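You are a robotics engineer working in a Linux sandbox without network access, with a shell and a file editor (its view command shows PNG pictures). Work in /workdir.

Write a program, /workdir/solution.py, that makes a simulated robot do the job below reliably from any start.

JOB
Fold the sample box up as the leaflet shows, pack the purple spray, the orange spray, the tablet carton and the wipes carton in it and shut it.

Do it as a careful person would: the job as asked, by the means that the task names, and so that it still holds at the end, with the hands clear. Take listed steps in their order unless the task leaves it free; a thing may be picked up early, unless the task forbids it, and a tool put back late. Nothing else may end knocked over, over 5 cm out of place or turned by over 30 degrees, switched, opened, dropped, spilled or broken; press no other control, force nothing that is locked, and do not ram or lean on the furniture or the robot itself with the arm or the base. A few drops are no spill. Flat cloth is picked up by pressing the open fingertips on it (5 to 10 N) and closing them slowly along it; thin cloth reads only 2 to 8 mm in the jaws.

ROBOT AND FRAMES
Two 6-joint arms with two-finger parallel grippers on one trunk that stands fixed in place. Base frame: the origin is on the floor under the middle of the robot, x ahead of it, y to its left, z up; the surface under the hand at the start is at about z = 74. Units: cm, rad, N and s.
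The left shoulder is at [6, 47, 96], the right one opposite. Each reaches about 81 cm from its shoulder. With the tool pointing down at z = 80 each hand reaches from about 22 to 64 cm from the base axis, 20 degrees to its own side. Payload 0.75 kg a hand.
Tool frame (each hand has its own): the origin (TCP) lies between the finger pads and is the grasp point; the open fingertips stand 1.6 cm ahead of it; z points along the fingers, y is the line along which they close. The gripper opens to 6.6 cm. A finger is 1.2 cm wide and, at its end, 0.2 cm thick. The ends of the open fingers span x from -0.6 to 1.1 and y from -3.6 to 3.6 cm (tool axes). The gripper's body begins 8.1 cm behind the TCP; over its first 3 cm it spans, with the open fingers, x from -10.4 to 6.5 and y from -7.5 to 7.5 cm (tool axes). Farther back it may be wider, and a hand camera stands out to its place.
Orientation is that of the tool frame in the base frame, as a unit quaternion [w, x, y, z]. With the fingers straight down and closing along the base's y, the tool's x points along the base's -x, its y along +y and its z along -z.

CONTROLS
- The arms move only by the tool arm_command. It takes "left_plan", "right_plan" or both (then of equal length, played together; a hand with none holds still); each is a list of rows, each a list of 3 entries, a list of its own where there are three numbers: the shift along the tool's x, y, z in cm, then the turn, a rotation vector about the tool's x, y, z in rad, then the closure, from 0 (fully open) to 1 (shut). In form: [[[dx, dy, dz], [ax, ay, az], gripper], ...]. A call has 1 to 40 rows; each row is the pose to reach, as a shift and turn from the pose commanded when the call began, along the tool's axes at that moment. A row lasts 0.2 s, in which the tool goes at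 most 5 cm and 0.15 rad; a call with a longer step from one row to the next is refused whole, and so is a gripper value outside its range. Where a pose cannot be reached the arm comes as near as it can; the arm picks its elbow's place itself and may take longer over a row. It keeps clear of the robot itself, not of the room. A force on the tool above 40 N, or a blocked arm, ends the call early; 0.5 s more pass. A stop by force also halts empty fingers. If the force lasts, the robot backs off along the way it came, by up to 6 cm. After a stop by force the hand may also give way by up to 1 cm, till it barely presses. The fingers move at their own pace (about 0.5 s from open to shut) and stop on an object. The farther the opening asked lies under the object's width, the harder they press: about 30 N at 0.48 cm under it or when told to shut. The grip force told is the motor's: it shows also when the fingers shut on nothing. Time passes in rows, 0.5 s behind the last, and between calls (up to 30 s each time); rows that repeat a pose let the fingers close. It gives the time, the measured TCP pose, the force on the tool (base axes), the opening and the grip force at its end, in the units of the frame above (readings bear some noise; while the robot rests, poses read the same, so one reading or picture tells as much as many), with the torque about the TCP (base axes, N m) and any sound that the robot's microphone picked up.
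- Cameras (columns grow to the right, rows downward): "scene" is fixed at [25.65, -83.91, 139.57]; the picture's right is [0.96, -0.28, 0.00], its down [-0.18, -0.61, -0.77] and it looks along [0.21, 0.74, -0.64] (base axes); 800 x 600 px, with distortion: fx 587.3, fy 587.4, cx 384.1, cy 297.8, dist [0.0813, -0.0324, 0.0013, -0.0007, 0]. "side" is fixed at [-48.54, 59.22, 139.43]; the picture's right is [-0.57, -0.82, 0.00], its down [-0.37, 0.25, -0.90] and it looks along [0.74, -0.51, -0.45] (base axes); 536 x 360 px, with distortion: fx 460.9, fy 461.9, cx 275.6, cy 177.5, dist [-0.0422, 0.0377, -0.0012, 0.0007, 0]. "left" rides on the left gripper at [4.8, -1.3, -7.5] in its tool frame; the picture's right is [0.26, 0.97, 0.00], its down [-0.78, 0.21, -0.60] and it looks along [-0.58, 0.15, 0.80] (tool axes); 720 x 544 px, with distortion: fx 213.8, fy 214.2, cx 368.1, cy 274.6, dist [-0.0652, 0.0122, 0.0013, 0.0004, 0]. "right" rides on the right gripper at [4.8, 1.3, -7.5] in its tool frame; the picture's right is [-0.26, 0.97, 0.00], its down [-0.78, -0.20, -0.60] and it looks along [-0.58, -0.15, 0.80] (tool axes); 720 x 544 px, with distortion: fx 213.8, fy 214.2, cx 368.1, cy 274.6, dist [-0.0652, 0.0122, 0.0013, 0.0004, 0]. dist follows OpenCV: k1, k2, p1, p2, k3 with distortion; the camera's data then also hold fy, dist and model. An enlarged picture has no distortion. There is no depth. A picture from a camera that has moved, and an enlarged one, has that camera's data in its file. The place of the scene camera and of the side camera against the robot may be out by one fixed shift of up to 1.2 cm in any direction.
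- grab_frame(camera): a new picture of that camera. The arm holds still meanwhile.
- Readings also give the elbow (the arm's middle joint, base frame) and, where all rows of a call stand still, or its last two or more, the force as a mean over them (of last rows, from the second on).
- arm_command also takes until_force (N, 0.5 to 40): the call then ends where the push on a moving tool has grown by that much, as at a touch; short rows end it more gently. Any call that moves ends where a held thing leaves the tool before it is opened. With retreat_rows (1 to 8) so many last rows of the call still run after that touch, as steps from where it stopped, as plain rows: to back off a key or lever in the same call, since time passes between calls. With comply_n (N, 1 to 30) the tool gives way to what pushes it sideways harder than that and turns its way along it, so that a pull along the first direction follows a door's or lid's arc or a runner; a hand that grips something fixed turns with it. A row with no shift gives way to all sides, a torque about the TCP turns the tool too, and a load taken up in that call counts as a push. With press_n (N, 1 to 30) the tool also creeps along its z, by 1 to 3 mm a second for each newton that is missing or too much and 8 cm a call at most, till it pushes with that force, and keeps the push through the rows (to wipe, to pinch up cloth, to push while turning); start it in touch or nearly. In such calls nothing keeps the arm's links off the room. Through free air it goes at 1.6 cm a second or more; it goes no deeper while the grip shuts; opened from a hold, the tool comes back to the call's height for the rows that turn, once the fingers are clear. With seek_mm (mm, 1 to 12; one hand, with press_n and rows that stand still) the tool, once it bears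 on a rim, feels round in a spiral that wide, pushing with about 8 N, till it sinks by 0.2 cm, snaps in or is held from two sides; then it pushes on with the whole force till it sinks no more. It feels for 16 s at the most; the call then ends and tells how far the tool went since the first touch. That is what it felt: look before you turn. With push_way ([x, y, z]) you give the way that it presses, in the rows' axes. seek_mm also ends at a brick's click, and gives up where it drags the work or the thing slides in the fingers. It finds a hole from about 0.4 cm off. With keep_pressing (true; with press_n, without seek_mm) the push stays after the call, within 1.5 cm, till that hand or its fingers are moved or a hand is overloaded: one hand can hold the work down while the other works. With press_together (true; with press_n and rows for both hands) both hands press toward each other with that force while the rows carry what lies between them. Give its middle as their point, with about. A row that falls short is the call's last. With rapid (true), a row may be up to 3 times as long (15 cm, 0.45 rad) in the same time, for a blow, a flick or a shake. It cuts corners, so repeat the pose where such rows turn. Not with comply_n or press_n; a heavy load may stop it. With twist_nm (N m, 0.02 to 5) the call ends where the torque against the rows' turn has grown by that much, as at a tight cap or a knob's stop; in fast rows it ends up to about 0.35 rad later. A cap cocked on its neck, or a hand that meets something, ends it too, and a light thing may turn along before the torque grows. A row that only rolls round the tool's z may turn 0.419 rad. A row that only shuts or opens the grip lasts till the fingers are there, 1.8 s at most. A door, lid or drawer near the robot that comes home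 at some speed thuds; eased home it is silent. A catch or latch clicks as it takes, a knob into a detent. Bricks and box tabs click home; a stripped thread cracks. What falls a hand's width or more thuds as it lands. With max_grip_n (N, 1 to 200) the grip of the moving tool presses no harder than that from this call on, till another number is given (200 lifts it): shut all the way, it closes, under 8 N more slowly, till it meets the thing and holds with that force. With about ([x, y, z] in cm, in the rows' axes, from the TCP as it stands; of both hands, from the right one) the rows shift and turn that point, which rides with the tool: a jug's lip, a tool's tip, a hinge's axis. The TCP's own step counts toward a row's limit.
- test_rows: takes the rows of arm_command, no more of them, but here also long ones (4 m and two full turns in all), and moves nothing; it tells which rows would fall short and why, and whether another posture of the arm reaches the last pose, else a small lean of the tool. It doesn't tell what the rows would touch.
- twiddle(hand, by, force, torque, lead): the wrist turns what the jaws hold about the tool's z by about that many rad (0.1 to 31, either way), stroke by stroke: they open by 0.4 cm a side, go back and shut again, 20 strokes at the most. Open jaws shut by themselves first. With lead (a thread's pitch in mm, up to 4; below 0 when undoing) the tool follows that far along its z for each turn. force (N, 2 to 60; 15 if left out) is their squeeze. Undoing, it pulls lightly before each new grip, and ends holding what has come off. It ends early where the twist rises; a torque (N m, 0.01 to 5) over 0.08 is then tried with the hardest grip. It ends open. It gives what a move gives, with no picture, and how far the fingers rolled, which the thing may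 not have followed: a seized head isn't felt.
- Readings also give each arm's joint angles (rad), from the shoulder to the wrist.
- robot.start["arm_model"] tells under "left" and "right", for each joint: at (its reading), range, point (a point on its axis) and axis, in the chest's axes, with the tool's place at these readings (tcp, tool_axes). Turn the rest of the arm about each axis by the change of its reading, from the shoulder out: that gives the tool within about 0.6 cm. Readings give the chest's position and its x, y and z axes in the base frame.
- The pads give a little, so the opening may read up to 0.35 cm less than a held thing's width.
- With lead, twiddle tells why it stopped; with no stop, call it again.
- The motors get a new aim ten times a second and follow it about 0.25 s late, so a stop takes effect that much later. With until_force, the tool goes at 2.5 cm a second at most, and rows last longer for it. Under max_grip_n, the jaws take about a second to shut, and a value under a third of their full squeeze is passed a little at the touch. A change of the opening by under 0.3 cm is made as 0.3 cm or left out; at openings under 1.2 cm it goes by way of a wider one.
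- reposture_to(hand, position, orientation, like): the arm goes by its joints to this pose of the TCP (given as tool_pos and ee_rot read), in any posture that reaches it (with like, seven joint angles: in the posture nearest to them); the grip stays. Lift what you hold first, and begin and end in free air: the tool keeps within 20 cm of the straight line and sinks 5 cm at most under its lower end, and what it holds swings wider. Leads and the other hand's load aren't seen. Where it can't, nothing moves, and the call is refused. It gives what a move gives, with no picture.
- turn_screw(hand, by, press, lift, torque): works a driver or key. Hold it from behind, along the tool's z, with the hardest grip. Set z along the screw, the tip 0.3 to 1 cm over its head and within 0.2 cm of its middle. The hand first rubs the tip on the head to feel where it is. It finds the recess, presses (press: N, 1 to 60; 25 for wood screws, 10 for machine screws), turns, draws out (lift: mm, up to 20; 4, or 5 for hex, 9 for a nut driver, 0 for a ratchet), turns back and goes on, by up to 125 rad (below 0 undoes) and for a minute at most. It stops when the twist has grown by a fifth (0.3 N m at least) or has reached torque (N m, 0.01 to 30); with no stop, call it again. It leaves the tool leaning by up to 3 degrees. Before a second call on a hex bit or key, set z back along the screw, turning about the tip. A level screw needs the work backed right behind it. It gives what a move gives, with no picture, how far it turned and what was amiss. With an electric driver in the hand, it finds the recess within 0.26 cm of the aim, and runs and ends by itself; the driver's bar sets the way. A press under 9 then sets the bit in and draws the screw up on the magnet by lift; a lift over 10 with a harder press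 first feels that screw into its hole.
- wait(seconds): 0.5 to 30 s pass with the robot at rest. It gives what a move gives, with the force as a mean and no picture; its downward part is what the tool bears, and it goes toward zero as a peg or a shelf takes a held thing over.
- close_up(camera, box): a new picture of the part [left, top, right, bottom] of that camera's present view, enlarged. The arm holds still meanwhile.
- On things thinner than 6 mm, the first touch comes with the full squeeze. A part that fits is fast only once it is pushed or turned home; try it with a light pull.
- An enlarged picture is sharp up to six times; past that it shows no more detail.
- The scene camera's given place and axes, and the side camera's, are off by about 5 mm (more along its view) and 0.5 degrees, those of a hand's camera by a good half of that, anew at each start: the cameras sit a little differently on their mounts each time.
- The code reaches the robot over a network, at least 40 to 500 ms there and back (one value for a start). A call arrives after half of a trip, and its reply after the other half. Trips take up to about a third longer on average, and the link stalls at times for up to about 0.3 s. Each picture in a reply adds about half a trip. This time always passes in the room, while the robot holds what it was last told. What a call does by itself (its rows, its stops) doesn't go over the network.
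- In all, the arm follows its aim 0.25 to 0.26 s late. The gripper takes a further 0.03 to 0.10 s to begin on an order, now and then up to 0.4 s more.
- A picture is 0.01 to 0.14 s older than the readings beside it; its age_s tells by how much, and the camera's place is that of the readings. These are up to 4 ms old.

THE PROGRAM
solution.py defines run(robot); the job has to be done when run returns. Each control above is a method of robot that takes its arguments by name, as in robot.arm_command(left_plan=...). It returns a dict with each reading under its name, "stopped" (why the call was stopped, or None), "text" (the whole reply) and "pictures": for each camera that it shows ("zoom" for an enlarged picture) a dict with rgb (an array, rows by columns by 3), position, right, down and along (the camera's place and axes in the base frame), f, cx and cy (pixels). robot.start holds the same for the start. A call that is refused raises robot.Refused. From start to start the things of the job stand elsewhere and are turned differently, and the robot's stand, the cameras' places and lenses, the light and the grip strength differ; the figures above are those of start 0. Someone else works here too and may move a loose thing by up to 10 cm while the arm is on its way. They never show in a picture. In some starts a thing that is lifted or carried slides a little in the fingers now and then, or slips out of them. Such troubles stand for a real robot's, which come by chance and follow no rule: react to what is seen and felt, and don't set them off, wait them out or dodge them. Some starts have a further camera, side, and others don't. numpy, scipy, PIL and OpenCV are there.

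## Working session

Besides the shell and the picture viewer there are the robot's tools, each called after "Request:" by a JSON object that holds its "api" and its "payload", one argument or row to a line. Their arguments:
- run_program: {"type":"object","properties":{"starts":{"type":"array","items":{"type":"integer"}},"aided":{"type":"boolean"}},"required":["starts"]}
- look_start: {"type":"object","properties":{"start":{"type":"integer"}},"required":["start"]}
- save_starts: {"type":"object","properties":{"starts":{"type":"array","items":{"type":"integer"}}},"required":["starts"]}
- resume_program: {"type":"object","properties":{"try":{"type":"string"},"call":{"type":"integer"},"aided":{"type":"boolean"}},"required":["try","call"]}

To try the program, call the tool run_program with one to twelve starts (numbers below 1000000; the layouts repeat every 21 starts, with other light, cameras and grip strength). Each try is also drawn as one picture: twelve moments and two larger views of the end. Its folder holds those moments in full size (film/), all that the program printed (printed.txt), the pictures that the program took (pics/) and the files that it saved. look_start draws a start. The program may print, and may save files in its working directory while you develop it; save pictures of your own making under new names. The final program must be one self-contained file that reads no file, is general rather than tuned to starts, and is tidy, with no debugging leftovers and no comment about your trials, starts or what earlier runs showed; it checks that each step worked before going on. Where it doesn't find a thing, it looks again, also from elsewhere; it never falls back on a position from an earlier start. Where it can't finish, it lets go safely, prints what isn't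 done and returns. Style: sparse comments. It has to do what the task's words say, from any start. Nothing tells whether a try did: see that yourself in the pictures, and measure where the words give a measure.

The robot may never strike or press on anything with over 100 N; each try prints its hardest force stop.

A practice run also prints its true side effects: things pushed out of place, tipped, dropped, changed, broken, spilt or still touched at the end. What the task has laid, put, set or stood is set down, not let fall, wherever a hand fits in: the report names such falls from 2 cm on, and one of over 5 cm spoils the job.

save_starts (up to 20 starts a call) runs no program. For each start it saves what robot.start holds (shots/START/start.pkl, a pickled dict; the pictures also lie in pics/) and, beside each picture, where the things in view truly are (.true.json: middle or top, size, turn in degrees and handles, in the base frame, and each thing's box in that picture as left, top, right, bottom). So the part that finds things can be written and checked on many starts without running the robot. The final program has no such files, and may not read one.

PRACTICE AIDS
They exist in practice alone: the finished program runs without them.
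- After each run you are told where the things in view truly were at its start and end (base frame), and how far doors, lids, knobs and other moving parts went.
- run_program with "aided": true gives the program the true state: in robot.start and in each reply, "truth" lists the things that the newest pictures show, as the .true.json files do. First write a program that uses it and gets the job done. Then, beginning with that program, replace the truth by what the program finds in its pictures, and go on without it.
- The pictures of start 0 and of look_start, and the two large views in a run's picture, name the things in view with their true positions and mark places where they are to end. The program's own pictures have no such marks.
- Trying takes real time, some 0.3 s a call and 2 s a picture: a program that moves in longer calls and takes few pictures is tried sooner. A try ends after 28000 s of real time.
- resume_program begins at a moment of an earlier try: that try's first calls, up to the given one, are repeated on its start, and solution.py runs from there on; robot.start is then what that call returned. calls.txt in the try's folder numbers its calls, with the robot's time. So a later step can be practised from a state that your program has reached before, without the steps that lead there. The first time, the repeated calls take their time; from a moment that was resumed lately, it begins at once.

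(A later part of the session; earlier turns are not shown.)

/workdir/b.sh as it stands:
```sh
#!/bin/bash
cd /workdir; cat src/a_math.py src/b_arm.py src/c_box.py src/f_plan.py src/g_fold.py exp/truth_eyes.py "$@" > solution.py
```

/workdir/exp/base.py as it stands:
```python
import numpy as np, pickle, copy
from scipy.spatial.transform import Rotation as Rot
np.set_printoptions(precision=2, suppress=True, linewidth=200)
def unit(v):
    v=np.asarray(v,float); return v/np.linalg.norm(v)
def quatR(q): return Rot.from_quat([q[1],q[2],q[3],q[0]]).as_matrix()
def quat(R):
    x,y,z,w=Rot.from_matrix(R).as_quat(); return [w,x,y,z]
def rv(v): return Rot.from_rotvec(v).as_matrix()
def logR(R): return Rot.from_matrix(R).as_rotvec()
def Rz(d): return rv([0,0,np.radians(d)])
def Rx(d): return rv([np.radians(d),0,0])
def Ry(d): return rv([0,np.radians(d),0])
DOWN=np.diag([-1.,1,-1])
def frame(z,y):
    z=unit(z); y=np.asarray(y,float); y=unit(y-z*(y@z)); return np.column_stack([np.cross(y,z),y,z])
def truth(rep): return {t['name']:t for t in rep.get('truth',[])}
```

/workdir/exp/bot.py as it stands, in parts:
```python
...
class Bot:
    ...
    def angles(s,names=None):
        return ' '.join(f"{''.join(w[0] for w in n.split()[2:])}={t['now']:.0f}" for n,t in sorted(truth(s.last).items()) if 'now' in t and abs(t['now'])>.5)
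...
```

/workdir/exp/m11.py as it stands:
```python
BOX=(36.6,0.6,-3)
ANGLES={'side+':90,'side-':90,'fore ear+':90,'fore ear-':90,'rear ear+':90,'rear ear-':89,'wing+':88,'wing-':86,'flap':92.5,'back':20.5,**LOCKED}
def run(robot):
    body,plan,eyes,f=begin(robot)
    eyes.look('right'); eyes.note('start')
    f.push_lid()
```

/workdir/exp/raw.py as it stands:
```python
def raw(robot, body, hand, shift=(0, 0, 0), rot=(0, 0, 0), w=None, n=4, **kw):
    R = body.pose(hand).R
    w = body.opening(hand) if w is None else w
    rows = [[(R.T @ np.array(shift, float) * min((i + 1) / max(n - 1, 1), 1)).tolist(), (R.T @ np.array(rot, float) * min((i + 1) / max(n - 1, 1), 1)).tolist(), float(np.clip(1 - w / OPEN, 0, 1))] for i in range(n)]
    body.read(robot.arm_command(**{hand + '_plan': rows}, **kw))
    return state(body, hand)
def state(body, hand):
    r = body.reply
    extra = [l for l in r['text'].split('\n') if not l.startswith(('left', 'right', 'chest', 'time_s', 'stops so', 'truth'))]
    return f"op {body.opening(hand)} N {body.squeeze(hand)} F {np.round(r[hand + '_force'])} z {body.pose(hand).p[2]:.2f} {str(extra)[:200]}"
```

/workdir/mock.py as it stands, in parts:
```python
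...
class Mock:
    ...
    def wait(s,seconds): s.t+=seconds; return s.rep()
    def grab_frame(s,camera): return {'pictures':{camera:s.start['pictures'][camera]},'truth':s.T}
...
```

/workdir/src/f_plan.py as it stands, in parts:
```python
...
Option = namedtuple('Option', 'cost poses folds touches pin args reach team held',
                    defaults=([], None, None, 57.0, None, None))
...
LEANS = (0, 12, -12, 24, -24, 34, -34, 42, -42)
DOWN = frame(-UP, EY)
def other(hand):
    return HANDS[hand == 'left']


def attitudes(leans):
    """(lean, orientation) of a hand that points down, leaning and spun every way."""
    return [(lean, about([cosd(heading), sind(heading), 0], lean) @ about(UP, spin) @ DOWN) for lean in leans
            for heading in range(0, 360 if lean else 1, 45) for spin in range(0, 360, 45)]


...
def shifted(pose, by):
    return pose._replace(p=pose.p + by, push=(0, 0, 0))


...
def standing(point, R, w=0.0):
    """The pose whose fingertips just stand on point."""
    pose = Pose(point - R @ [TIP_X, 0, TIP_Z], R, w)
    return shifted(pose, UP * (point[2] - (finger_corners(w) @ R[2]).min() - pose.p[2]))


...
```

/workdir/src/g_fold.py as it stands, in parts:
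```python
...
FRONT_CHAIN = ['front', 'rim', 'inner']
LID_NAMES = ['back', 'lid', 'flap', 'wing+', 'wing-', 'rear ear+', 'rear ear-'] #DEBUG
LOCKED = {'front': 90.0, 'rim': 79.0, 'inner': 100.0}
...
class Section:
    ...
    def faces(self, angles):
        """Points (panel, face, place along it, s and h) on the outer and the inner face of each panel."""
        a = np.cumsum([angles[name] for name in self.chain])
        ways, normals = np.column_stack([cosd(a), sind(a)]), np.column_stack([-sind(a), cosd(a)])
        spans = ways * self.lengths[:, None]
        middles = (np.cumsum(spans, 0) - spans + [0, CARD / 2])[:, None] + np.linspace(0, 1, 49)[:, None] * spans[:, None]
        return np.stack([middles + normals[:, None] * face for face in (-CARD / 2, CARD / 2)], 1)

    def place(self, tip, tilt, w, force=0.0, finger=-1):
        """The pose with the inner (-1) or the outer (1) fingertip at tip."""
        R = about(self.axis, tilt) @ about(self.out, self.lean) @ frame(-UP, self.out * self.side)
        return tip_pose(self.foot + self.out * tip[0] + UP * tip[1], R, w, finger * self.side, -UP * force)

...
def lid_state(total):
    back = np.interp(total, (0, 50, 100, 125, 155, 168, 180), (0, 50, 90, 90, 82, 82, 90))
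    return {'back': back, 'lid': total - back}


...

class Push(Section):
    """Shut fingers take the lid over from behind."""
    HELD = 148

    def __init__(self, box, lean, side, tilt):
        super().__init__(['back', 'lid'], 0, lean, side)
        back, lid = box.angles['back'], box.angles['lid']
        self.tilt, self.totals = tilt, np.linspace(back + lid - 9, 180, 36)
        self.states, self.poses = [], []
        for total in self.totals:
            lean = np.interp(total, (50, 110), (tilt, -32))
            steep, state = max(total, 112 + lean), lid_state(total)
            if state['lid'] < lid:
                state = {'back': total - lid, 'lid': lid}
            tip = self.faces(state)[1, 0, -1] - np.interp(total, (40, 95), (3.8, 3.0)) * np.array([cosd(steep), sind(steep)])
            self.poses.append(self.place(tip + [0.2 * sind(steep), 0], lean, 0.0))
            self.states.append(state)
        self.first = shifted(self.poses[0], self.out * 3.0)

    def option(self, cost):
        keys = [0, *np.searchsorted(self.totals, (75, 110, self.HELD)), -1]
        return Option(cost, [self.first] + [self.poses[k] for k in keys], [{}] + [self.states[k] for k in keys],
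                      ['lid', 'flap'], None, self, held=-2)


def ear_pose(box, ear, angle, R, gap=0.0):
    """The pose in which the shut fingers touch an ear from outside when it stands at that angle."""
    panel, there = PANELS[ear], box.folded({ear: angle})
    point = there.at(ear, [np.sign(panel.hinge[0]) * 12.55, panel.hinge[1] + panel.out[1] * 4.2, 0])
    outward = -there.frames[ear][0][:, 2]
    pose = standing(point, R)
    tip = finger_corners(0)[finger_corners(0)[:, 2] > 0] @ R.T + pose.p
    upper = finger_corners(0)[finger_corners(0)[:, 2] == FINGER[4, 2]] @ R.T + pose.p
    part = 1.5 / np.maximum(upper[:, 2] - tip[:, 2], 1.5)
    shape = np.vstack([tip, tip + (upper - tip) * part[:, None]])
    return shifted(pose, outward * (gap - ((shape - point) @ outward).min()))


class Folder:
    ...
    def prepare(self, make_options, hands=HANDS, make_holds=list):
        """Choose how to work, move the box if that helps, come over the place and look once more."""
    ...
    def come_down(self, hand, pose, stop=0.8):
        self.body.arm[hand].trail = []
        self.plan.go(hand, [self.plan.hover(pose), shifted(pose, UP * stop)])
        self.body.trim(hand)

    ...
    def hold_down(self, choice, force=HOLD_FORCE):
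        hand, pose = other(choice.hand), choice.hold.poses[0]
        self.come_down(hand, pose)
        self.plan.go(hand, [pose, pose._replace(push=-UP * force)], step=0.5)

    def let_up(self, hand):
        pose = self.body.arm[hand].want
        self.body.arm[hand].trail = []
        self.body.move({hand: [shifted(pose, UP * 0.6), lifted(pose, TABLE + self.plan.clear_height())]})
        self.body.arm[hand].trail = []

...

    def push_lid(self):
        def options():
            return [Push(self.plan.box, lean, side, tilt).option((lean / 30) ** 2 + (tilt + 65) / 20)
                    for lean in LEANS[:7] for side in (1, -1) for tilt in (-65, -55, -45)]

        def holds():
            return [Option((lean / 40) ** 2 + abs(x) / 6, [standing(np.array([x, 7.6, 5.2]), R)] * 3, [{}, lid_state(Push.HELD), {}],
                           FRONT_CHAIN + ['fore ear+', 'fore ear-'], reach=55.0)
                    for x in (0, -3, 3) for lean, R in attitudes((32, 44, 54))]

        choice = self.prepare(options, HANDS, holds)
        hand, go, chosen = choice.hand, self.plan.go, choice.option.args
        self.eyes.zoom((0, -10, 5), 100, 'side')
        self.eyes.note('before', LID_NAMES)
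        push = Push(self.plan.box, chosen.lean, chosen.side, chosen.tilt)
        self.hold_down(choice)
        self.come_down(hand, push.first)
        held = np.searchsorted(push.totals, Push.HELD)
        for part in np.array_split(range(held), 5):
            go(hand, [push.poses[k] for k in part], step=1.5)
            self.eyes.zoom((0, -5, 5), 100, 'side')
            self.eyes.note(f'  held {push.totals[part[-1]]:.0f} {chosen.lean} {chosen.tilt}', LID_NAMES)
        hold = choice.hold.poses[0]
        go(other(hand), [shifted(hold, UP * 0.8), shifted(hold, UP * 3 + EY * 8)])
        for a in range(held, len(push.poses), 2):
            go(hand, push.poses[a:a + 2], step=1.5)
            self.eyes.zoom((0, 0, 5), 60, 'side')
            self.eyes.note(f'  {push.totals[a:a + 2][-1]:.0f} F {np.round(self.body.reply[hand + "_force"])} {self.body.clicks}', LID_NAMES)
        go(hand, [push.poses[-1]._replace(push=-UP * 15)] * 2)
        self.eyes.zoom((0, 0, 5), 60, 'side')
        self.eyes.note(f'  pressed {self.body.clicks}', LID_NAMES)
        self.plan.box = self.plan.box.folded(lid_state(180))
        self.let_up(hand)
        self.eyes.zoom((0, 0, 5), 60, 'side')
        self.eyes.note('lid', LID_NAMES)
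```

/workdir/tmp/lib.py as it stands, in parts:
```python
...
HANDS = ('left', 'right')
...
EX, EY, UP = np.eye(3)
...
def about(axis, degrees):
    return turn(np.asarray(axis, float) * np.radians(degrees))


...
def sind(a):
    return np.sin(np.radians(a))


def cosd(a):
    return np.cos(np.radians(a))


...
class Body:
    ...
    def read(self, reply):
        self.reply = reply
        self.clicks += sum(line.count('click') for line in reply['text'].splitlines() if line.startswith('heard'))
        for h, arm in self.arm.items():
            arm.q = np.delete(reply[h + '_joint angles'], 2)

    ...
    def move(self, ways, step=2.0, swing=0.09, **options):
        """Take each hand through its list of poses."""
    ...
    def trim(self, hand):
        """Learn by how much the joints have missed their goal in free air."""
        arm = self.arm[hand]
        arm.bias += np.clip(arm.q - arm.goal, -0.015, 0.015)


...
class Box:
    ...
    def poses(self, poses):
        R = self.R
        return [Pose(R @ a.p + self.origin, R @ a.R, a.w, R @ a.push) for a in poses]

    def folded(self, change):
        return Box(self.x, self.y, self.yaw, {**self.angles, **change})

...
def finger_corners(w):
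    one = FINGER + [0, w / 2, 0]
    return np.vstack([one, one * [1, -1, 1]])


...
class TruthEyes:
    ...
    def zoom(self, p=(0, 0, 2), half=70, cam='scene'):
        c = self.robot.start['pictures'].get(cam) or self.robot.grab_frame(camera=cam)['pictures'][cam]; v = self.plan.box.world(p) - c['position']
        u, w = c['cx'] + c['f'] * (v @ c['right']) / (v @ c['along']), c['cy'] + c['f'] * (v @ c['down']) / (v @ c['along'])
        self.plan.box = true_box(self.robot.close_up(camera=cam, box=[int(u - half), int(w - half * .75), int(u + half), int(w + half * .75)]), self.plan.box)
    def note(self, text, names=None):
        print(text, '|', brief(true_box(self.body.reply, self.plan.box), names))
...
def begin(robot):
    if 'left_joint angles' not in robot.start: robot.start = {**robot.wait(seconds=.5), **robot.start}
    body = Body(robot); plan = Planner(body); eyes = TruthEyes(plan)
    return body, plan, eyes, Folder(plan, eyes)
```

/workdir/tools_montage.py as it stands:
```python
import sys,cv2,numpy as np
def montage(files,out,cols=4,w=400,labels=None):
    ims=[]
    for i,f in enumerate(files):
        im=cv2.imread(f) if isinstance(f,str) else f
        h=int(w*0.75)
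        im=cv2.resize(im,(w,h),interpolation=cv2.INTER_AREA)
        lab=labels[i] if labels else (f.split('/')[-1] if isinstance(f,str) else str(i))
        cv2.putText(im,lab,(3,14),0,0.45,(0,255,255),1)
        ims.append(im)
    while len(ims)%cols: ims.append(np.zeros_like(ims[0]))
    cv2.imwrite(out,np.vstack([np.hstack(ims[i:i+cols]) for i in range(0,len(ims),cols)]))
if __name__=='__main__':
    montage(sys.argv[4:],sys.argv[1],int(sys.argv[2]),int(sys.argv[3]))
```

View /workdir/tmp/m.png

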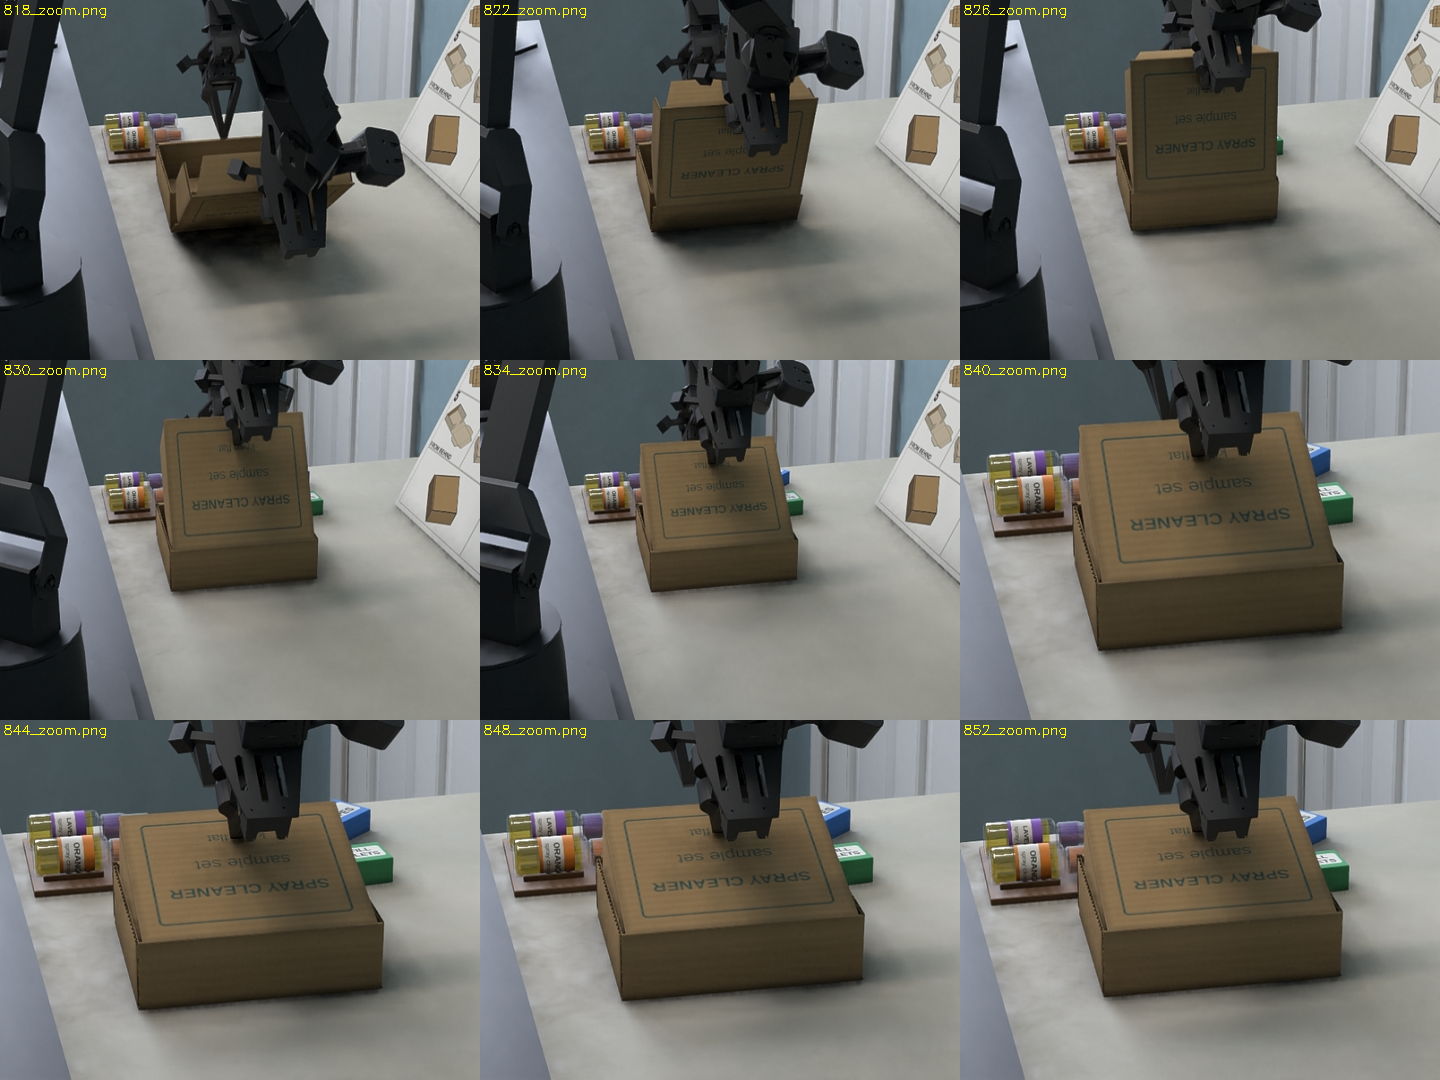

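```bash
cd /workdir
python3 - <<'E'
s=open('src/g_fold.py').read()
s=s.replace("""    back = np.interp(total, (0, 50, 100, 125, 155, 168, 180), (0, 50, 90, 90, 82, 82, 90))
""","""    back = np.interp(total, (50, 100), (50, 90)) if total > 50 else total
""")
old=s[s.index('class Push(Section):'):s.index('def ear_pose')]
new='''class Push(Section):
    """Shut fingers take the lid over from behind."""
    HELD, AJAR, TUCKED = 157, 162.5, 168.5

    def __init__(self, box, lean, side, tilt):
        super().__init__(['back', 'lid'], 0, lean, side)
        self.tilt, self.lid = tilt, box.angles['lid']
        self.totals = np.linspace(box.angles['back'] + self.lid - 9, self.HELD, 30)
        self.first = shifted(self.pose(self.totals[0]), self.out * 3.0)

    def state(self, total):
        lid = max(lid_state(total)['lid'], self.lid)
        return {'back': total - lid, 'lid': lid}

    def pose(self, total, force=0.0):
        tilt = np.interp(total, (50, 110), (self.tilt, -32))
        steep, depth = max(total, 112 + tilt), np.interp(total, (40, 95), (3.8, 3.0))
        tip = self.faces(self.state(total))[1, 0, -1] - depth * np.array([cosd(steep), sind(steep)])
        return self.place(tip + [0.2 * sind(steep), 0], tilt, 0.0)._replace(
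            push=force * (UP * cosd(total) - self.out * sind(total)))

    def option(self, cost):
        keys = [self.totals[0], 75, 110, self.HELD, self.TUCKED, 180]
        return Option(cost, [self.first] + [self.pose(a) for a in keys], [{}] + [self.state(a) for a in keys],
                      ['lid', 'flap'], None, self, 55.5, held=-2)


def tuck_pose(R, y, z):
    """The pose whose shut fingertips reach in as far as y and down to z."""
    pose = standing(np.array([0, y, z]), R)
    tips = finger_corners(0)[finger_corners(0)[:, 2] > 0] @ R.T + pose.p
    return shifted(pose, EY * (y - tips[:, 1].min()))


'''
s=s.replace(old,new)
old=s[s.index('    def push_lid(self):'):]
new='''    def push_lid(self):
        def options():
            return [Push(self.plan.box, lean, side, tilt).option((lean / 30) ** 2 + (tilt + 55) / 20)
                    for lean in LEANS[:7] for side in (1, -1) for tilt in (-55, -45)]

        def holds():
            return [Option((lean / 40) ** 2, [standing(np.array([0, 7.8, 5.2]), R)] * 3, [{}, lid_state(Push.HELD), {}],
                           FRONT_CHAIN + ['fore ear+', 'fore ear-'], reach=55.0)
                    for lean, R in attitudes((36, 44, 54)) if R[1, 2] < -0.5]

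        choice = self.prepare(options, HANDS, holds)
        hand, holder, go, chosen = choice.hand, other(choice.hand), self.plan.go, choice.option.args
        self.eyes.zoom((0, -10, 5), 100, 'side')
        self.eyes.note(f'before {chosen.lean} {chosen.tilt} {choice.hold.poses[0].R.round(1).tolist()}', LID_NAMES)
        push = Push(self.plan.box, chosen.lean, chosen.side, chosen.tilt)
        self.hold_down(choice)
        self.come_down(hand, push.first)
        go(hand, [push.pose(total, 3) for total in push.totals], step=1.5)

        def see(text):
            self.eyes.zoom((0, 3, 5), 60, 'scene')
            self.eyes.note(f'  {text} F {np.round(self.body.reply[hand + "_force"])} off {np.round(self.body.pose(hand).p - self.body.arm[hand].want.p, 2)} clicks {self.body.clicks}', LID_NAMES[:5])
        see('held')
        R = choice.hold.poses[0].R
        go(holder, [shifted(choice.hold.poses[0], UP * 0.5), tuck_pose(R, 9.0, 7.2)], step=1.0)
        self.body.trim(holder)
        go(hand, [push.pose(Push.AJAR, 4)], step=0.5)
        see('ajar')
        go(holder, [tuck_pose(R, 6.5, 7.2)._replace(push=-EY * 3)], step=0.5)
        see('pushed')
        self.body.move({holder: self.plan.box.poses([tuck_pose(R, 6.6, 5.8)._replace(push=-EY * 3)]),
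                        hand: self.plan.box.poses([push.pose(Push.TUCKED, 6)])}, step=0.5)
        see('tucked')
        go(holder, [tuck_pose(R, 8.5, 6.5), tuck_pose(R, 13, 10)], step=1.0)
        see('off')
        for total, force in ((174, 6), (180, 8), (180, 14), (180, 20)):
            go(hand, [push.pose(total, force)] * 2, step=0.7)
            see(f'{total} {force}')
        self.plan.box = self.plan.box.folded(lid_state(180))
        self.let_up(hand)
        see('lid')
        self.body.read(self.body.robot.wait(seconds=20))
        see('later')
'''
s=s.replace(old,new)
open('src/g_fold.py','w').write(s)
E
./b.sh exp/raw.py exp/m11.py; python3 mock.py 9 2>&1 | tail -14
```

```text
start | (38.3,-8.9,-4) flap=92 fore ear+=90 rear ear+=90 wing+=88
before 0 -45 [[-1.0, -0.0, -0.0], [0.0, 0.8, -0.6], [0.0, -0.6, -0.8]] | (36.6,0.6,-3) back=20 lid=0 flap=92 rear ear+=90 rear ear-=89 wing+=88 wing-=86
  held F [0 0 0] off [-0.19  0.27  0.05] clicks 0 | (36.6,0.6,-3) back=20 lid=0 flap=92 wing+=88 wing-=86
  ajar F [0 0 0] off [-0.21  0.23 -0.03] clicks 0 | (36.6,0.6,-3) back=20 lid=0 flap=92 wing+=88 wing-=86
  pushed F [0 0 0] off [-0.21  0.23 -0.03] clicks 0 | (36.6,0.6,-3) back=20 lid=0 flap=92 wing+=88 wing-=86
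  tucked F [0 0 0] off [-0.28  0.14 -0.34] clicks 0 | (36.6,0.6,-3) back=20 lid=0 flap=92 wing+=88 wing-=86
  off F [0 0 0] off [-0.28  0.14 -0.34] clicks 0 | (36.6,0.6,-3) back=20 lid=0 flap=92 wing+=88 wing-=86
  174 6 F [0 0 0] off [-0.28  0.1  -0.38] clicks 0 | (36.6,0.6,-3) back=20 lid=0 flap=92 wing+=88 wing-=86
  180 8 F [0 0 0] off [-0.34 -0.07 -0.73] clicks 0 | (36.6,0.6,-3) back=20 lid=0 flap=92 wing+=88 wing-=86
  180 14 F [0 0 0] off [-1.24 -1.23 -3.  ] clicks 0 | (36.6,0.6,-3) back=20 lid=0 flap=92 wing+=88 wing-=86
  180 20 F [0 0 0] off [-1.58 -1.7  -4.21] clicks 0 | (36.6,0.6,-3) back=20 lid=0 flap=92 wing+=88 wing-=86
  lid F [0 0 0] off [0.13 0.5  2.59] clicks 0 | (36.6,0.6,-3) back=90 lid=90 flap=92 wing+=88 wing-=86
  later F [0 0 0] off [0.13 0.5  2.59] clicks 0 | (36.6,0.6,-3) back=90 lid=90 flap=92 wing+=88 wing-=86
mock ok 70.60000000000001 22
```

Request:
{"api": "resume_program", "payload": {
  "try": "054_start9",
  "call": 738,
  "aided": true
}}

```text
start 9: the program ran to its end; ended at 1027 s after 66 calls; force stops 0; side effects: sample box lid is still touched; picture: runs/056_start9/film.png
truly, at the start (base frame, cm): sample box middle [38.3, -8.9, 74.1], turned 176.0 degrees; purple spray middle [27.6, 26.2, 76.1], turned -92.0 degrees; sample box inside top [38.3, -9.1, 74.3], turned 176.0 degrees; orange spray middle [27.4, 19.8, 76.1], turned -92.0 degrees; tablet carton middle [50.3, 14.1, 75.1], turned 4.0 degrees; wipes carton middle [51.7, 25.2, 75.0], turned 37.0 degrees; bottle rest middle [27.4, 23.0, 74.6], turned -92.0 degrees; sample box right side middle [26.3, -8.1, 74.1], turned to 0.0 degrees (shut 90.0, open 0.0); sample box right front ear middle [27.0, 2.6, 74.1], turned to -0.0 degrees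 (shut 90.0, open 0.0); sample box inner wall middle [39.4, 7.0, 74.1], turned to 0.0 degrees (shut 90.0, open 0.0); sample box right back ear middle [25.6, -18.6, 74.1], turned to 0.0 degrees (shut 90.0, open 0.0); sample box front wall middle [39.0, 1.6, 74.1], turned to -0.0 degrees (shut 90.0, open 0.0); sample box wall top middle [39.2, 4.4, 74.1], turned to -0.0 degrees (shut 90.0, open 0.0); sample box back wall middle [37.6, -19.5, 74.1], turned to -0.0 degrees (shut 90.0, open 0.0); sample box left side middle [50.3, -9.7, 74.1], turned to 0.0 degrees (shut 90.0, open 0.0); sample box right lid wing middle [25.9, -29.1, 74.1], turned to 0.0 degrees (shut 90.0, open 0.0)
truly, at the end (base frame, cm): sample box middle [36.5, 0.5, 74.2], turned 177.0 degrees; purple spray middle [27.6, 26.2, 76.1], turned -92.0 degrees; sample box inside top [36.5, 0.3, 74.3], turned 177.0 degrees; orange spray middle [27.4, 19.8, 76.1], turned -92.0 degrees; tablet carton middle [50.3, 14.1, 75.1], turned 4.0 degrees; wipes carton middle [51.7, 25.2, 75.0], turned 37.0 degrees; sample box lid flap middle [36.9, 7.3, 80.4], turned to 92.0 degrees (shut 90.0, open 0.0); sample box lid middle [36.5, -0.5, 80.7], turned to 80.9 degrees (shut 90.0, open 0.0); sample box wall top middle [37.0, 8.3, 79.0], turned to 79.4 degrees (shut 90.0, open 0.0); sample box inner wall middle [36.9, 8.0, 76.7], turned to 99.6 degrees (shut 90.0, open 0.0); sample box left lid wing middle [45.8, -0.3, 78.9], turned to 87.8 degrees (shut 90.0, open 0.0); sample box right lid wing middle [27.3, 0.7, 78.9], turned to 87.9 degrees (shut 90.0, open 0.0); sample box left side middle [46.2, 0.0, 76.6], turned to 89.4 degrees (shut 90.0, open 0.0); sample box right side middle [26.9, 1.0, 76.6], turned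 to 90.1 degrees (shut 90.0, open 0.0); sample box back wall middle [36.1, -7.8, 76.6], turned to 86.2 degrees (shut 90.0, open 0.0); sample box right back ear middle [29.2, -7.0, 76.5], turned to 89.4 degrees (shut 90.0, open 0.0)
truly, parts that move: sample box right side turns from 90 (shut) to 0 (open) degrees: 0 at the start, 0 to 90.1 on the way, 90.1 at the end; sample box right front ear turns from 90 (shut) to 0 (open) degrees: -0 at the start, -0 to 89.6 on the way, 89.6 at the end; sample box inner wall turns from 90 (shut) to 0 (open) degrees: 0 at the start, 0 to 99.7 on the way, 99.6 at the end; sample box right back ear turns from 90 (shut) to 0 (open) degrees: 0 at the start, 0 to 89.4 on the way, 89.4 at the end; sample box front wall turns from 90 (shut) to 0 (open) degrees: -0 at the start, -0 to 89.6 on the way, 89.5 at the end; sample box wall top turns from 90 (shut) to 0 (open) degrees: -0 at the start, -0 to 79.4 on the way, 79.4 at the end; sample box back wall turns from 90 (shut) to 0 (open) degrees: -0 at the start, -0 to 86.2 on the way, 86.2 at the end; sample box left side turns from 90 (shut) to 0 (open) degrees: 0 at the start, 0 to 89.4 on the way, 89.4 at the end
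start | (36.6,0.6,-3) front=90 rim=79 inner=100 back=21 flap=92 side+=89 side-=90 fore ear+=90 fore ear-=90 rear ear+=90 rear ear-=89 wing+=88 wing-=86
before 0 -45 [[-1.0, -0.0, -0.0], [0.0, 0.8, -0.6], [0.0, -0.6, -0.8]] | (36.6,0.6,-3) back=21 lid=-1 flap=92 rear ear+=90 rear ear-=89 wing+=88 wing-=86
  held F [-11. -17.   4.] off [-0.02 -0.13 -0.09] clicks 0 | (36.6,0.6,-3) back=21 lid=67 flap=92 wing+=88 wing-=88
  ajar F [-10. -14.   5.] off [-0.19  0.02 -0.17] clicks 0 | (36.6,0.7,-3) back=21 lid=73 flap=92 wing+=88 wing-=88
  pushed F [ -8. -12.   5.] off [-0.14  0.07 -0.15] clicks 0 | (36.6,0.7,-3) back=21 lid=74 flap=110 wing+=88 wing-=88
  tucked F [-11. -16.   7.] off [-0.15 -0.1  -0.44] clicks 0 | (36.6,0.4,-3) back=21 lid=81 flap=112 wing+=88 wing-=88
  off F [ -8. -11.   6.] off [-0.1  -0.07 -0.53] clicks 0 | (36.6,0.4,-3) back=21 lid=81 flap=96 wing+=88 wing-=88
  174 6 F [4. 3. 8.] off [-0.38 -0.19 -0.91] clicks 0 | (36.5,0.4,-3) back=21 lid=89 flap=92 wing+=88 wing-=88
  180 8 F [-3. -7. 16.] off [-0.34 -0.29 -0.36] clicks 0 | (36.5,0.4,-3) back=21 lid=92 flap=92 wing+=88 wing-=88
  180 14 F [-2. -4. 20.] off [-0.36 -0.24 -0.37] clicks 0 | (36.5,0.4,-3) back=21 lid=92 flap=92 wing+=88 wing-=88
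  180 20 F [-5. -7. 26.] off [-0.24 -0.26 -0.31] clicks 0 | (36.5,0.4,-3) back=21 lid=92 flap=92 wing+=88 wing-=88
  lid F [  2.   2. -10.] off [-0.07  0.1  -0.41] clicks 0 | (36.5,0.5,-3) back=90 lid=84 flap=92 wing+=88 wing-=88
  later F [ 5.  6. -5.] off [-0.04  0.38  0.53] clicks 0 | (36.5,0.5,-3) back=90 lid=81 flap=92 wing+=88 wing-=88
```

```bash
cd /workdir; python3 tools_montage.py tmp/m.png 3 480 $(ls runs/056_start9/pics/*zoom*.png | tail -11 | sed -n '2,4p;6,11p')
```

```text
(no output)
```

View /workdir/tmp/m.png

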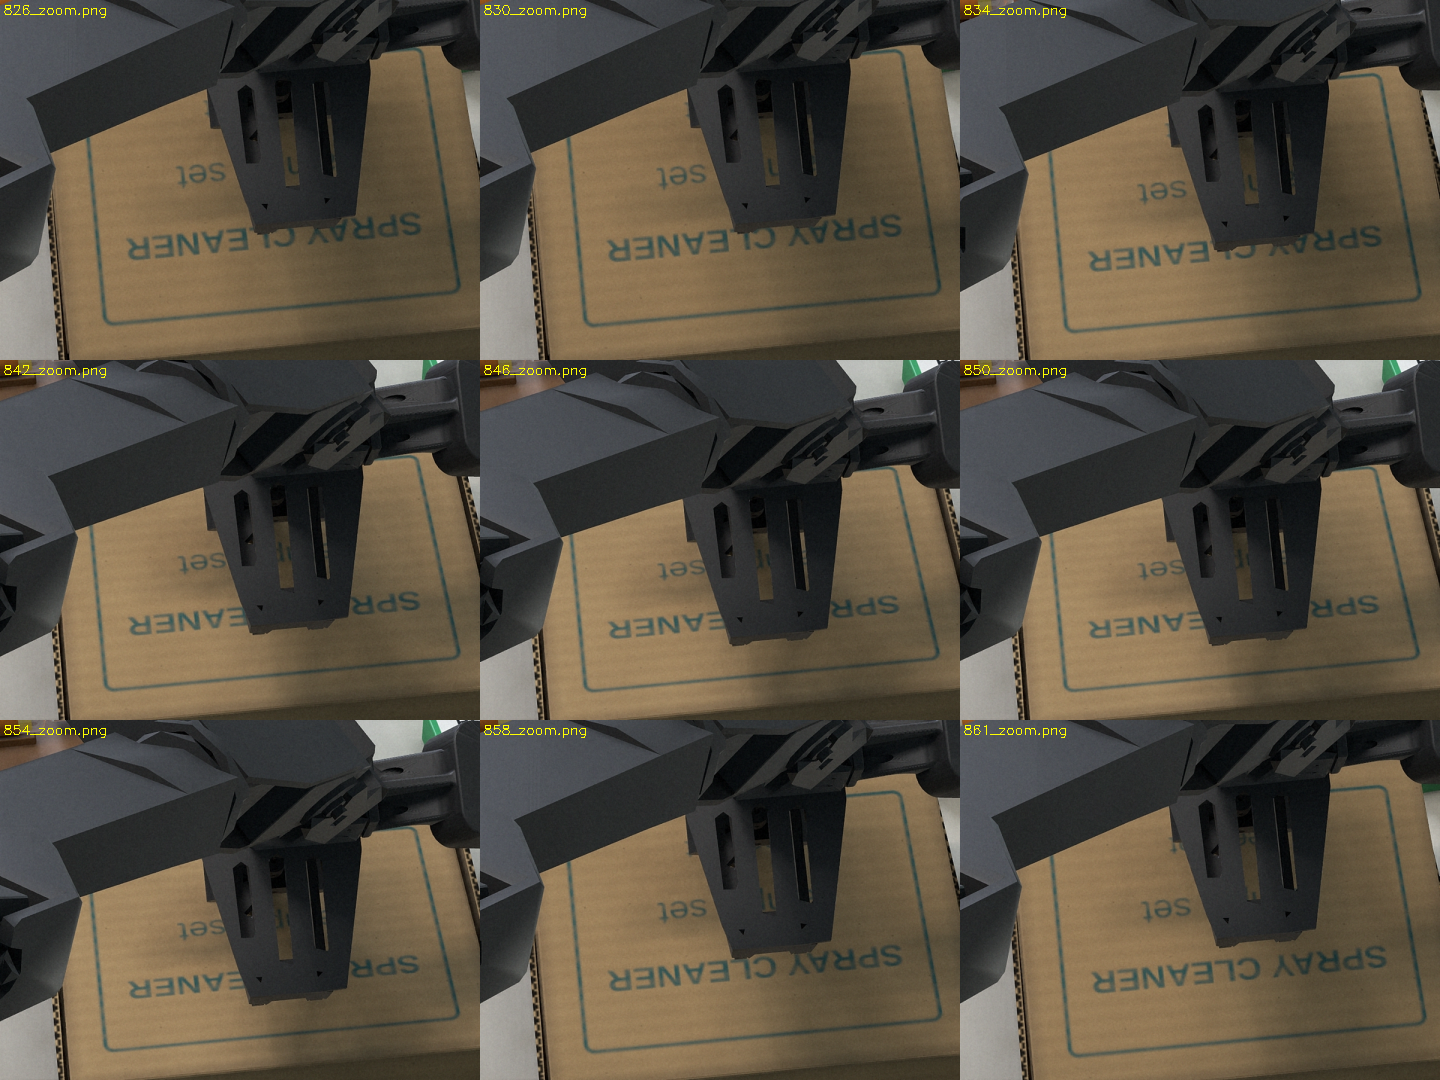

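```bash
cd /workdir; tail -n 14 runs/056_start9/calls.txt | tr '\n' ';'
cat > exp/m12.py <<'E'
BOX=(36.5,0.4,-3)
ANGLES={'side+':90,'side-':90,'fore ear+':90,'fore ear-':90,'rear ear+':90,'rear ear-':89,'wing+':88,'wing-':86,'flap':92.5,'back':88,'lid':92,**LOCKED}
def run(robot):
    body,plan,eyes,f=begin(robot)
    def see(t):
        eyes.zoom((0,0,4),60,'side'); eyes.note(t,LID_NAMES+['front','side+','side-'])
    see('start')
    R=tuck_pose(about(EX,-50)@DOWN,0,0).R
    plan.go('left',[tuck_pose(R,11,5),tuck_pose(R,9.5,2.5)],step=1.0); body.trim('left')
    plan.go('left',[tuck_pose(R,8.3,2.5)],step=.5)
    see('left at front')
    for i in range(3):
        print(raw(robot,body,'right',(0,.5,0.2),w=0)); see('fwd')
    for i in range(2):
        print(raw(robot,body,'right',(0,0,-.8),w=0)); see('down')
    for i in range(4):
        print(raw(robot,body,'right',(0,.2,1.5),w=0)); see('up')
E
./b.sh exp/raw.py exp/m12.py; python3 mock.py 9 2>&1 | tail -3
```

```text
791 1001.8 s arm_command;792 1001.9 s grab_frame;793 1002.0 s close_up;794 1002.2 s test_rows;795 1003.4 s arm_command;796 1003.5 s grab_frame;797 1003.6 s close_up;798 1003.8 s test_rows;799 1005.6 s arm_command;800 1005.7 s grab_frame;801 1005.9 s close_up;802 1026.5 s wait;803 1026.6 s grab_frame;804 1026.8 s close_up;op 0.0 N 0 F [0 0 0] z 111.16 ['time']
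up | (36.5,0.4,-3) front=90 back=88 lid=92 flap=92 side+=90 side-=90 rear ear+=90 rear ear-=89 wing+=88 wing-=86
mock ok 26.800000000000004 12
```

Request:
{"api": "resume_program", "payload": {
  "try": "056_start9",
  "call": 795,
  "aided": true
}}

```text
start 9: the program ran to its end; ended at 1024 s after 36 calls; force stops 1, the hardest at 40 N; side effects: none; picture: runs/057_start9/film.png
truly, at the start (base frame, cm): sample box middle [38.3, -8.9, 74.1], turned 176.0 degrees; purple spray middle [27.6, 26.2, 76.1], turned -92.0 degrees; sample box inside top [38.3, -9.1, 74.3], turned 176.0 degrees; orange spray middle [27.4, 19.8, 76.1], turned -92.0 degrees; tablet carton middle [50.3, 14.1, 75.1], turned 4.0 degrees; wipes carton middle [51.7, 25.2, 75.0], turned 37.0 degrees; bottle rest middle [27.4, 23.0, 74.6], turned -92.0 degrees; sample box right side middle [26.3, -8.1, 74.1], turned to 0.0 degrees (shut 90.0, open 0.0); sample box right front ear middle [27.0, 2.6, 74.1], turned to -0.0 degrees (shut 90.0, open 0.0); sample box inner wall middle [39.4, 7.0, 74.1], turned to 0.0 degrees (shut 90.0, open 0.0); sample box right back ear middle [25.6, -18.6, 74.1], turned to 0.0 degrees (shut 90.0, open 0.0); sample box front wall middle [39.0, 1.6, 74.1], turned to -0.0 degrees (shut 90.0, open 0.0); sample box wall top middle [39.2, 4.4, 74.1], turned to -0.0 degrees (shut 90.0, open 0.0); sample box back wall middle [37.6, -19.5, 74.1], turned to -0.0 degrees (shut 90.0, open 0.0); sample box left side middle [50.3, -9.7, 74.1], turned to 0.0 degrees (shut 90.0, open 0.0); sample box right lid wing middle [25.9, -29.1, 74.1], turned to 0.0 degrees (shut 90.0, open 0.0)
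truly, at the end (base frame, cm): sample box middle [36.5, 0.5, 74.2], turned 177.0 degrees; purple spray middle [27.6, 26.2, 76.1], turned -92.0 degrees; sample box inside top [36.5, 0.3, 74.3], turned 177.0 degrees; orange spray middle [27.4, 19.8, 76.1], turned -92.0 degrees; tablet carton middle [50.3, 14.1, 75.1], turned 4.0 degrees; wipes carton middle [51.7, 25.2, 75.0], turned 37.0 degrees; sample box front wall middle [37.0, 8.6, 76.6], turned to 89.5 degrees (shut 90.0, open 0.0); sample box inner wall middle [36.9, 7.9, 76.7], turned to 99.6 degrees (shut 90.0, open 0.0); sample box wall top middle [36.9, 8.3, 79.0], turned to 79.4 degrees (shut 90.0, open 0.0); sample box lid flap middle [36.9, 7.4, 78.9], turned to 91.0 degrees (shut 90.0, open 0.0); sample box lid middle [36.5, -0.4, 79.9], turned to 85.9 degrees (shut 90.0, open 0.0); sample box left lid wing middle [45.8, -0.3, 78.1], turned to 87.8 degrees (shut 90.0, open 0.0); sample box right lid wing middle [27.3, 0.7, 78.1], turned to 87.9 degrees (shut 90.0, open 0.0); sample box left side middle [46.2, 0.0, 76.6], turned to 89.6 degrees (shut 90.0, open 0.0); sample box right side middle [26.9, 1.0, 76.6], turned to 90.1 degrees (shut 90.0, open 0.0); sample box back wall middle [36.1, -7.8, 76.6], turned to 86.7 degrees (shut 90.0, open 0.0)
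truly, parts that move: sample box right side turns from 90 (shut) to 0 (open) degrees: 0 at the start, 0 to 90.1 on the way, 90.1 at the end; sample box right front ear turns from 90 (shut) to 0 (open) degrees: -0 at the start, -0 to -0 on the way, -0 at the end; sample box inner wall turns from 90 (shut) to 0 (open) degrees: 0 at the start, 0 to 99.7 on the way, 99.6 at the end; sample box right back ear turns from 90 (shut) to 0 (open) degrees: 0 at the start, 0 to 89.2 on the way, 89.2 at the end; sample box front wall turns from 90 (shut) to 0 (open) degrees: -0 at the start, -0 to 89.5 on the way, 89.5 at the end; sample box wall top turns from 90 (shut) to 0 (open) degrees: -0 at the start, -0 to 79.4 on the way, 79.4 at the end; sample box back wall turns from 90 (shut) to 0 (open) degrees: -0 at the start, -0 to 90.6 on the way, 86.7 at the end; sample box left side turns from 90 (shut) to 0 (open) degrees: 0 at the start, 0 to 89.6 on the way, 89.6 at the end
start | (36.5,0.4,-3) front=90 back=91 lid=92 flap=92 side+=89 side-=90 rear ear+=90 rear ear-=89 wing+=88 wing-=88
left at front | (36.5,0.5,-3) front=90 back=91 lid=92 flap=92 side+=90 side-=90 rear ear+=90 rear ear-=89 wing+=88 wing-=88
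op 0.0 N 0.0 F [-1.  2.  0.] z 80.38 ['stopped in row 4 (right hand): the force on the tool passed its limit at 40 N (the readings are from after the stop); the commanded pose is now the measured one']
fwd | (36.5,0.5,-3) front=90 back=91 lid=93 flap=89 side+=90 side-=90 rear ear+=90 rear ear-=89 wing+=88 wing-=88
op 0.0 N 0.1 F [-10. -15.   2.] z 80.59 []
fwd | (36.5,0.5,-3) front=90 back=91 lid=92 flap=89 side+=90 side-=90 rear ear+=90 rear ear-=89 wing+=88 wing-=88
op 0.0 N 0.1 F [-13. -16.   3.] z 81.20 []
fwd | (36.5,0.5,-3) front=90 back=91 lid=90 flap=89 side+=90 side-=90 rear ear+=90 rear ear-=89 wing+=88 wing-=88
op 0.0 N 0.0 F [ -8. -13.   5.] z 80.35 []
down | (36.5,0.5,-3) front=90 back=91 lid=93 flap=89 side+=90 side-=90 rear ear+=90 rear ear-=89 wing+=88 wing-=88
op 0.0 N 0.1 F [-6. -8.  8.] z 80.10 []
down | (36.5,0.5,-3) front=90 back=91 lid=92 flap=92 side+=90 side-=90 rear ear+=90 rear ear-=89 wing+=88 wing-=88
op 0.0 N 0.1 F [ -8. -10.  -0.] z 80.16 []
up | (36.5,0.4,-3) front=90 back=91 lid=93 flap=91 side+=90 side-=90 rear ear+=90 rear ear-=89 wing+=88 wing-=88
op 0.0 N 0.0 F [-5. -6. -6.] z 80.39 []
up | (36.5,0.4,-3) front=90 back=91 lid=93 flap=91 side+=90 side-=90 rear ear+=90 rear ear-=89 wing+=88 wing-=88
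op 0.0 N 0.0 F [-0. -3. -9.] z 81.22 []
up | (36.5,0.4,-3) front=90 back=91 lid=90 flap=91 side+=90 side-=90 rear ear+=90 rear ear-=89 wing+=88 wing-=88
op 0.0 N 0.1 F [  0.   0. -10.] z 82.80 []
up | (36.5,0.5,-3) front=90 back=91 lid=86 flap=91 side+=90 side-=90 rear ear+=90 rear ear-=89 wing+=88 wing-=88
```

```bash
cd /workdir; tail -n 4 runs/057_start9/calls.txt | tr '\n' ';'
cat > exp/m12.py <<'E'
BOX=(36.5,0.4,-3)
ANGLES={'side+':90,'side-':90,'fore ear+':90,'fore ear-':90,'rear ear+':90,'rear ear-':89,'wing+':88,'wing-':86,'flap':92.5,'back':88,'lid':92,**LOCKED}
def run(robot):
    body,plan,eyes,f=begin(robot)
    def see(t):
        eyes.zoom((0,0,4),60,'side'); print(t, body.reply['time_s'], [(x['name'][11:],x['now']) for x in robot.grab_frame(camera='side')['truth'] if 'now' in x and ('lid' in x['name'] or 'back wall' in x['name'])])
    see('start')
    raw(robot,body,'right',(0,-3,10),w=0,n=5); see('up')
    for t in (2,5,10,20):
        body.read(robot.wait(seconds=t)); see('wait')
E
./b.sh exp/raw.py exp/m12.py; python3 mock.py 9 2>&1 | tail -1
```

```text
828 1022.3 s close_up;829 1023.8 s arm_command;830 1023.9 s grab_frame;831 1024.0 s close_up;mock ok 39.0 5
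```

Request:
{"api": "resume_program", "payload": {
  "try": "057_start9",
  "call": 829,
  "aided": true
}}

```text
start 9: the program ran to its end; ended at 1068 s after 23 calls; force stops 1, the hardest at 40 N; side effects: none; picture: runs/058_start9/film.png
truly, at the start (base frame, cm): sample box middle [38.3, -8.9, 74.1], turned 176.0 degrees; purple spray middle [27.6, 26.2, 76.1], turned -92.0 degrees; sample box inside top [38.3, -9.1, 74.3], turned 176.0 degrees; orange spray middle [27.4, 19.8, 76.1], turned -92.0 degrees; tablet carton middle [50.3, 14.1, 75.1], turned 4.0 degrees; wipes carton middle [51.7, 25.2, 75.0], turned 37.0 degrees; bottle rest middle [27.4, 23.0, 74.6], turned -92.0 degrees; sample box right side middle [26.3, -8.1, 74.1], turned to 0.0 degrees (shut 90.0, open 0.0); sample box right front ear middle [27.0, 2.6, 74.1], turned to -0.0 degrees (shut 90.0, open 0.0); sample box inner wall middle [39.4, 7.0, 74.1], turned to 0.0 degrees (shut 90.0, open 0.0); sample box right back ear middle [25.6, -18.6, 74.1], turned to 0.0 degrees (shut 90.0, open 0.0); sample box front wall middle [39.0, 1.6, 74.1], turned to -0.0 degrees (shut 90.0, open 0.0); sample box wall top middle [39.2, 4.4, 74.1], turned to -0.0 degrees (shut 90.0, open 0.0); sample box back wall middle [37.6, -19.5, 74.1], turned to -0.0 degrees (shut 90.0, open 0.0); sample box left side middle [50.3, -9.7, 74.1], turned to 0.0 degrees (shut 90.0, open 0.0); sample box right lid wing middle [25.9, -29.1, 74.1], turned to 0.0 degrees (shut 90.0, open 0.0)
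truly, at the end (base frame, cm): sample box middle [36.5, 0.5, 74.2], turned 177.0 degrees; purple spray middle [27.6, 26.2, 76.1], turned -92.0 degrees; orange spray middle [27.4, 19.8, 76.1], turned -92.0 degrees; tablet carton middle [50.3, 14.1, 75.1], turned 4.0 degrees; wipes carton middle [51.7, 25.2, 75.0], turned 37.0 degrees; sample box front wall middle [37.0, 8.6, 76.6], turned to 89.5 degrees (shut 90.0, open 0.0); sample box inner wall middle [36.9, 7.9, 76.7], turned to 99.6 degrees (shut 90.0, open 0.0); sample box wall top middle [36.9, 8.3, 79.0], turned to 79.4 degrees (shut 90.0, open 0.0); sample box lid flap middle [36.9, 7.4, 78.9], turned to 91.0 degrees (shut 90.0, open 0.0); sample box lid middle [36.5, -0.4, 79.9], turned to 85.9 degrees (shut 90.0, open 0.0); sample box left lid wing middle [45.8, -0.3, 78.1], turned to 87.8 degrees (shut 90.0, open 0.0); sample box left side middle [46.2, 0.0, 76.6], turned to 89.6 degrees (shut 90.0, open 0.0); sample box right lid wing middle [27.3, 0.7, 78.1], turned to 87.9 degrees (shut 90.0, open 0.0); sample box right side middle [26.9, 1.0, 76.6], turned to 90.1 degrees (shut 90.0, open 0.0); bottle rest middle [27.4, 23.0, 74.6], turned -92.0 degrees; sample box back wall middle [36.1, -7.8, 76.6], turned to 86.7 degrees (shut 90.0, open 0.0)
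truly, parts that move: sample box right side turns from 90 (shut) to 0 (open) degrees: 0 at the start, 0 to 90.1 on the way, 90.1 at the end; sample box right front ear turns from 90 (shut) to 0 (open) degrees: -0 at the start, -0 to -0 on the way, -0 at the end; sample box inner wall turns from 90 (shut) to 0 (open) degrees: 0 at the start, 0 to 99.6 on the way, 99.6 at the end; sample box right back ear turns from 90 (shut) to 0 (open) degrees: 0 at the start, 0 to 0 on the way, 0 at the end; sample box front wall turns from 90 (shut) to 0 (open) degrees: -0 at the start, -0 to 89.5 on the way, 89.5 at the end; sample box wall top turns from 90 (shut) to 0 (open) degrees: -0 at the start, -0 to 79.4 on the way, 79.4 at the end; sample box back wall turns from 90 (shut) to 0 (open) degrees: -0 at the start, -0 to 90.6 on the way, 86.7 at the end; sample box left side turns from 90 (shut) to 0 (open) degrees: 0 at the start, 0 to 89.6 on the way, 89.6 at the end
start 1023.8 [('lid flap', 91.0), ('lid', 85.9), ('left lid wing', 87.8), ('right lid wing', 87.9), ('back wall', 86.7)]
up 1025.8 [('lid flap', 91.0), ('lid', 85.9), ('left lid wing', 87.8), ('right lid wing', 87.9)]
wait 1028.9 [('lid flap', 91.0), ('lid', 85.9), ('left lid wing', 87.8), ('right lid wing', 87.9)]
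wait 1035.0 [('lid flap', 91.0), ('lid', 85.9), ('left lid wing', 87.8), ('right lid wing', 87.9)]
wait 1046.0 [('lid flap', 91.0), ('lid', 85.9), ('left lid wing', 87.8), ('right lid wing', 87.9)]
wait 1067.1 [('lid flap', 91.0), ('lid', 85.9), ('left lid wing', 87.8), ('right lid wing', 87.9)]
```

```bash
cd /workdir; python3 tools_montage.py tmp/m.png 2 640 $(ls runs/058_start9/pics/*zoom*.png | tail -1) $(ls runs/058_start9/film/*.png | tail -1)
```

```text
(no output)
```

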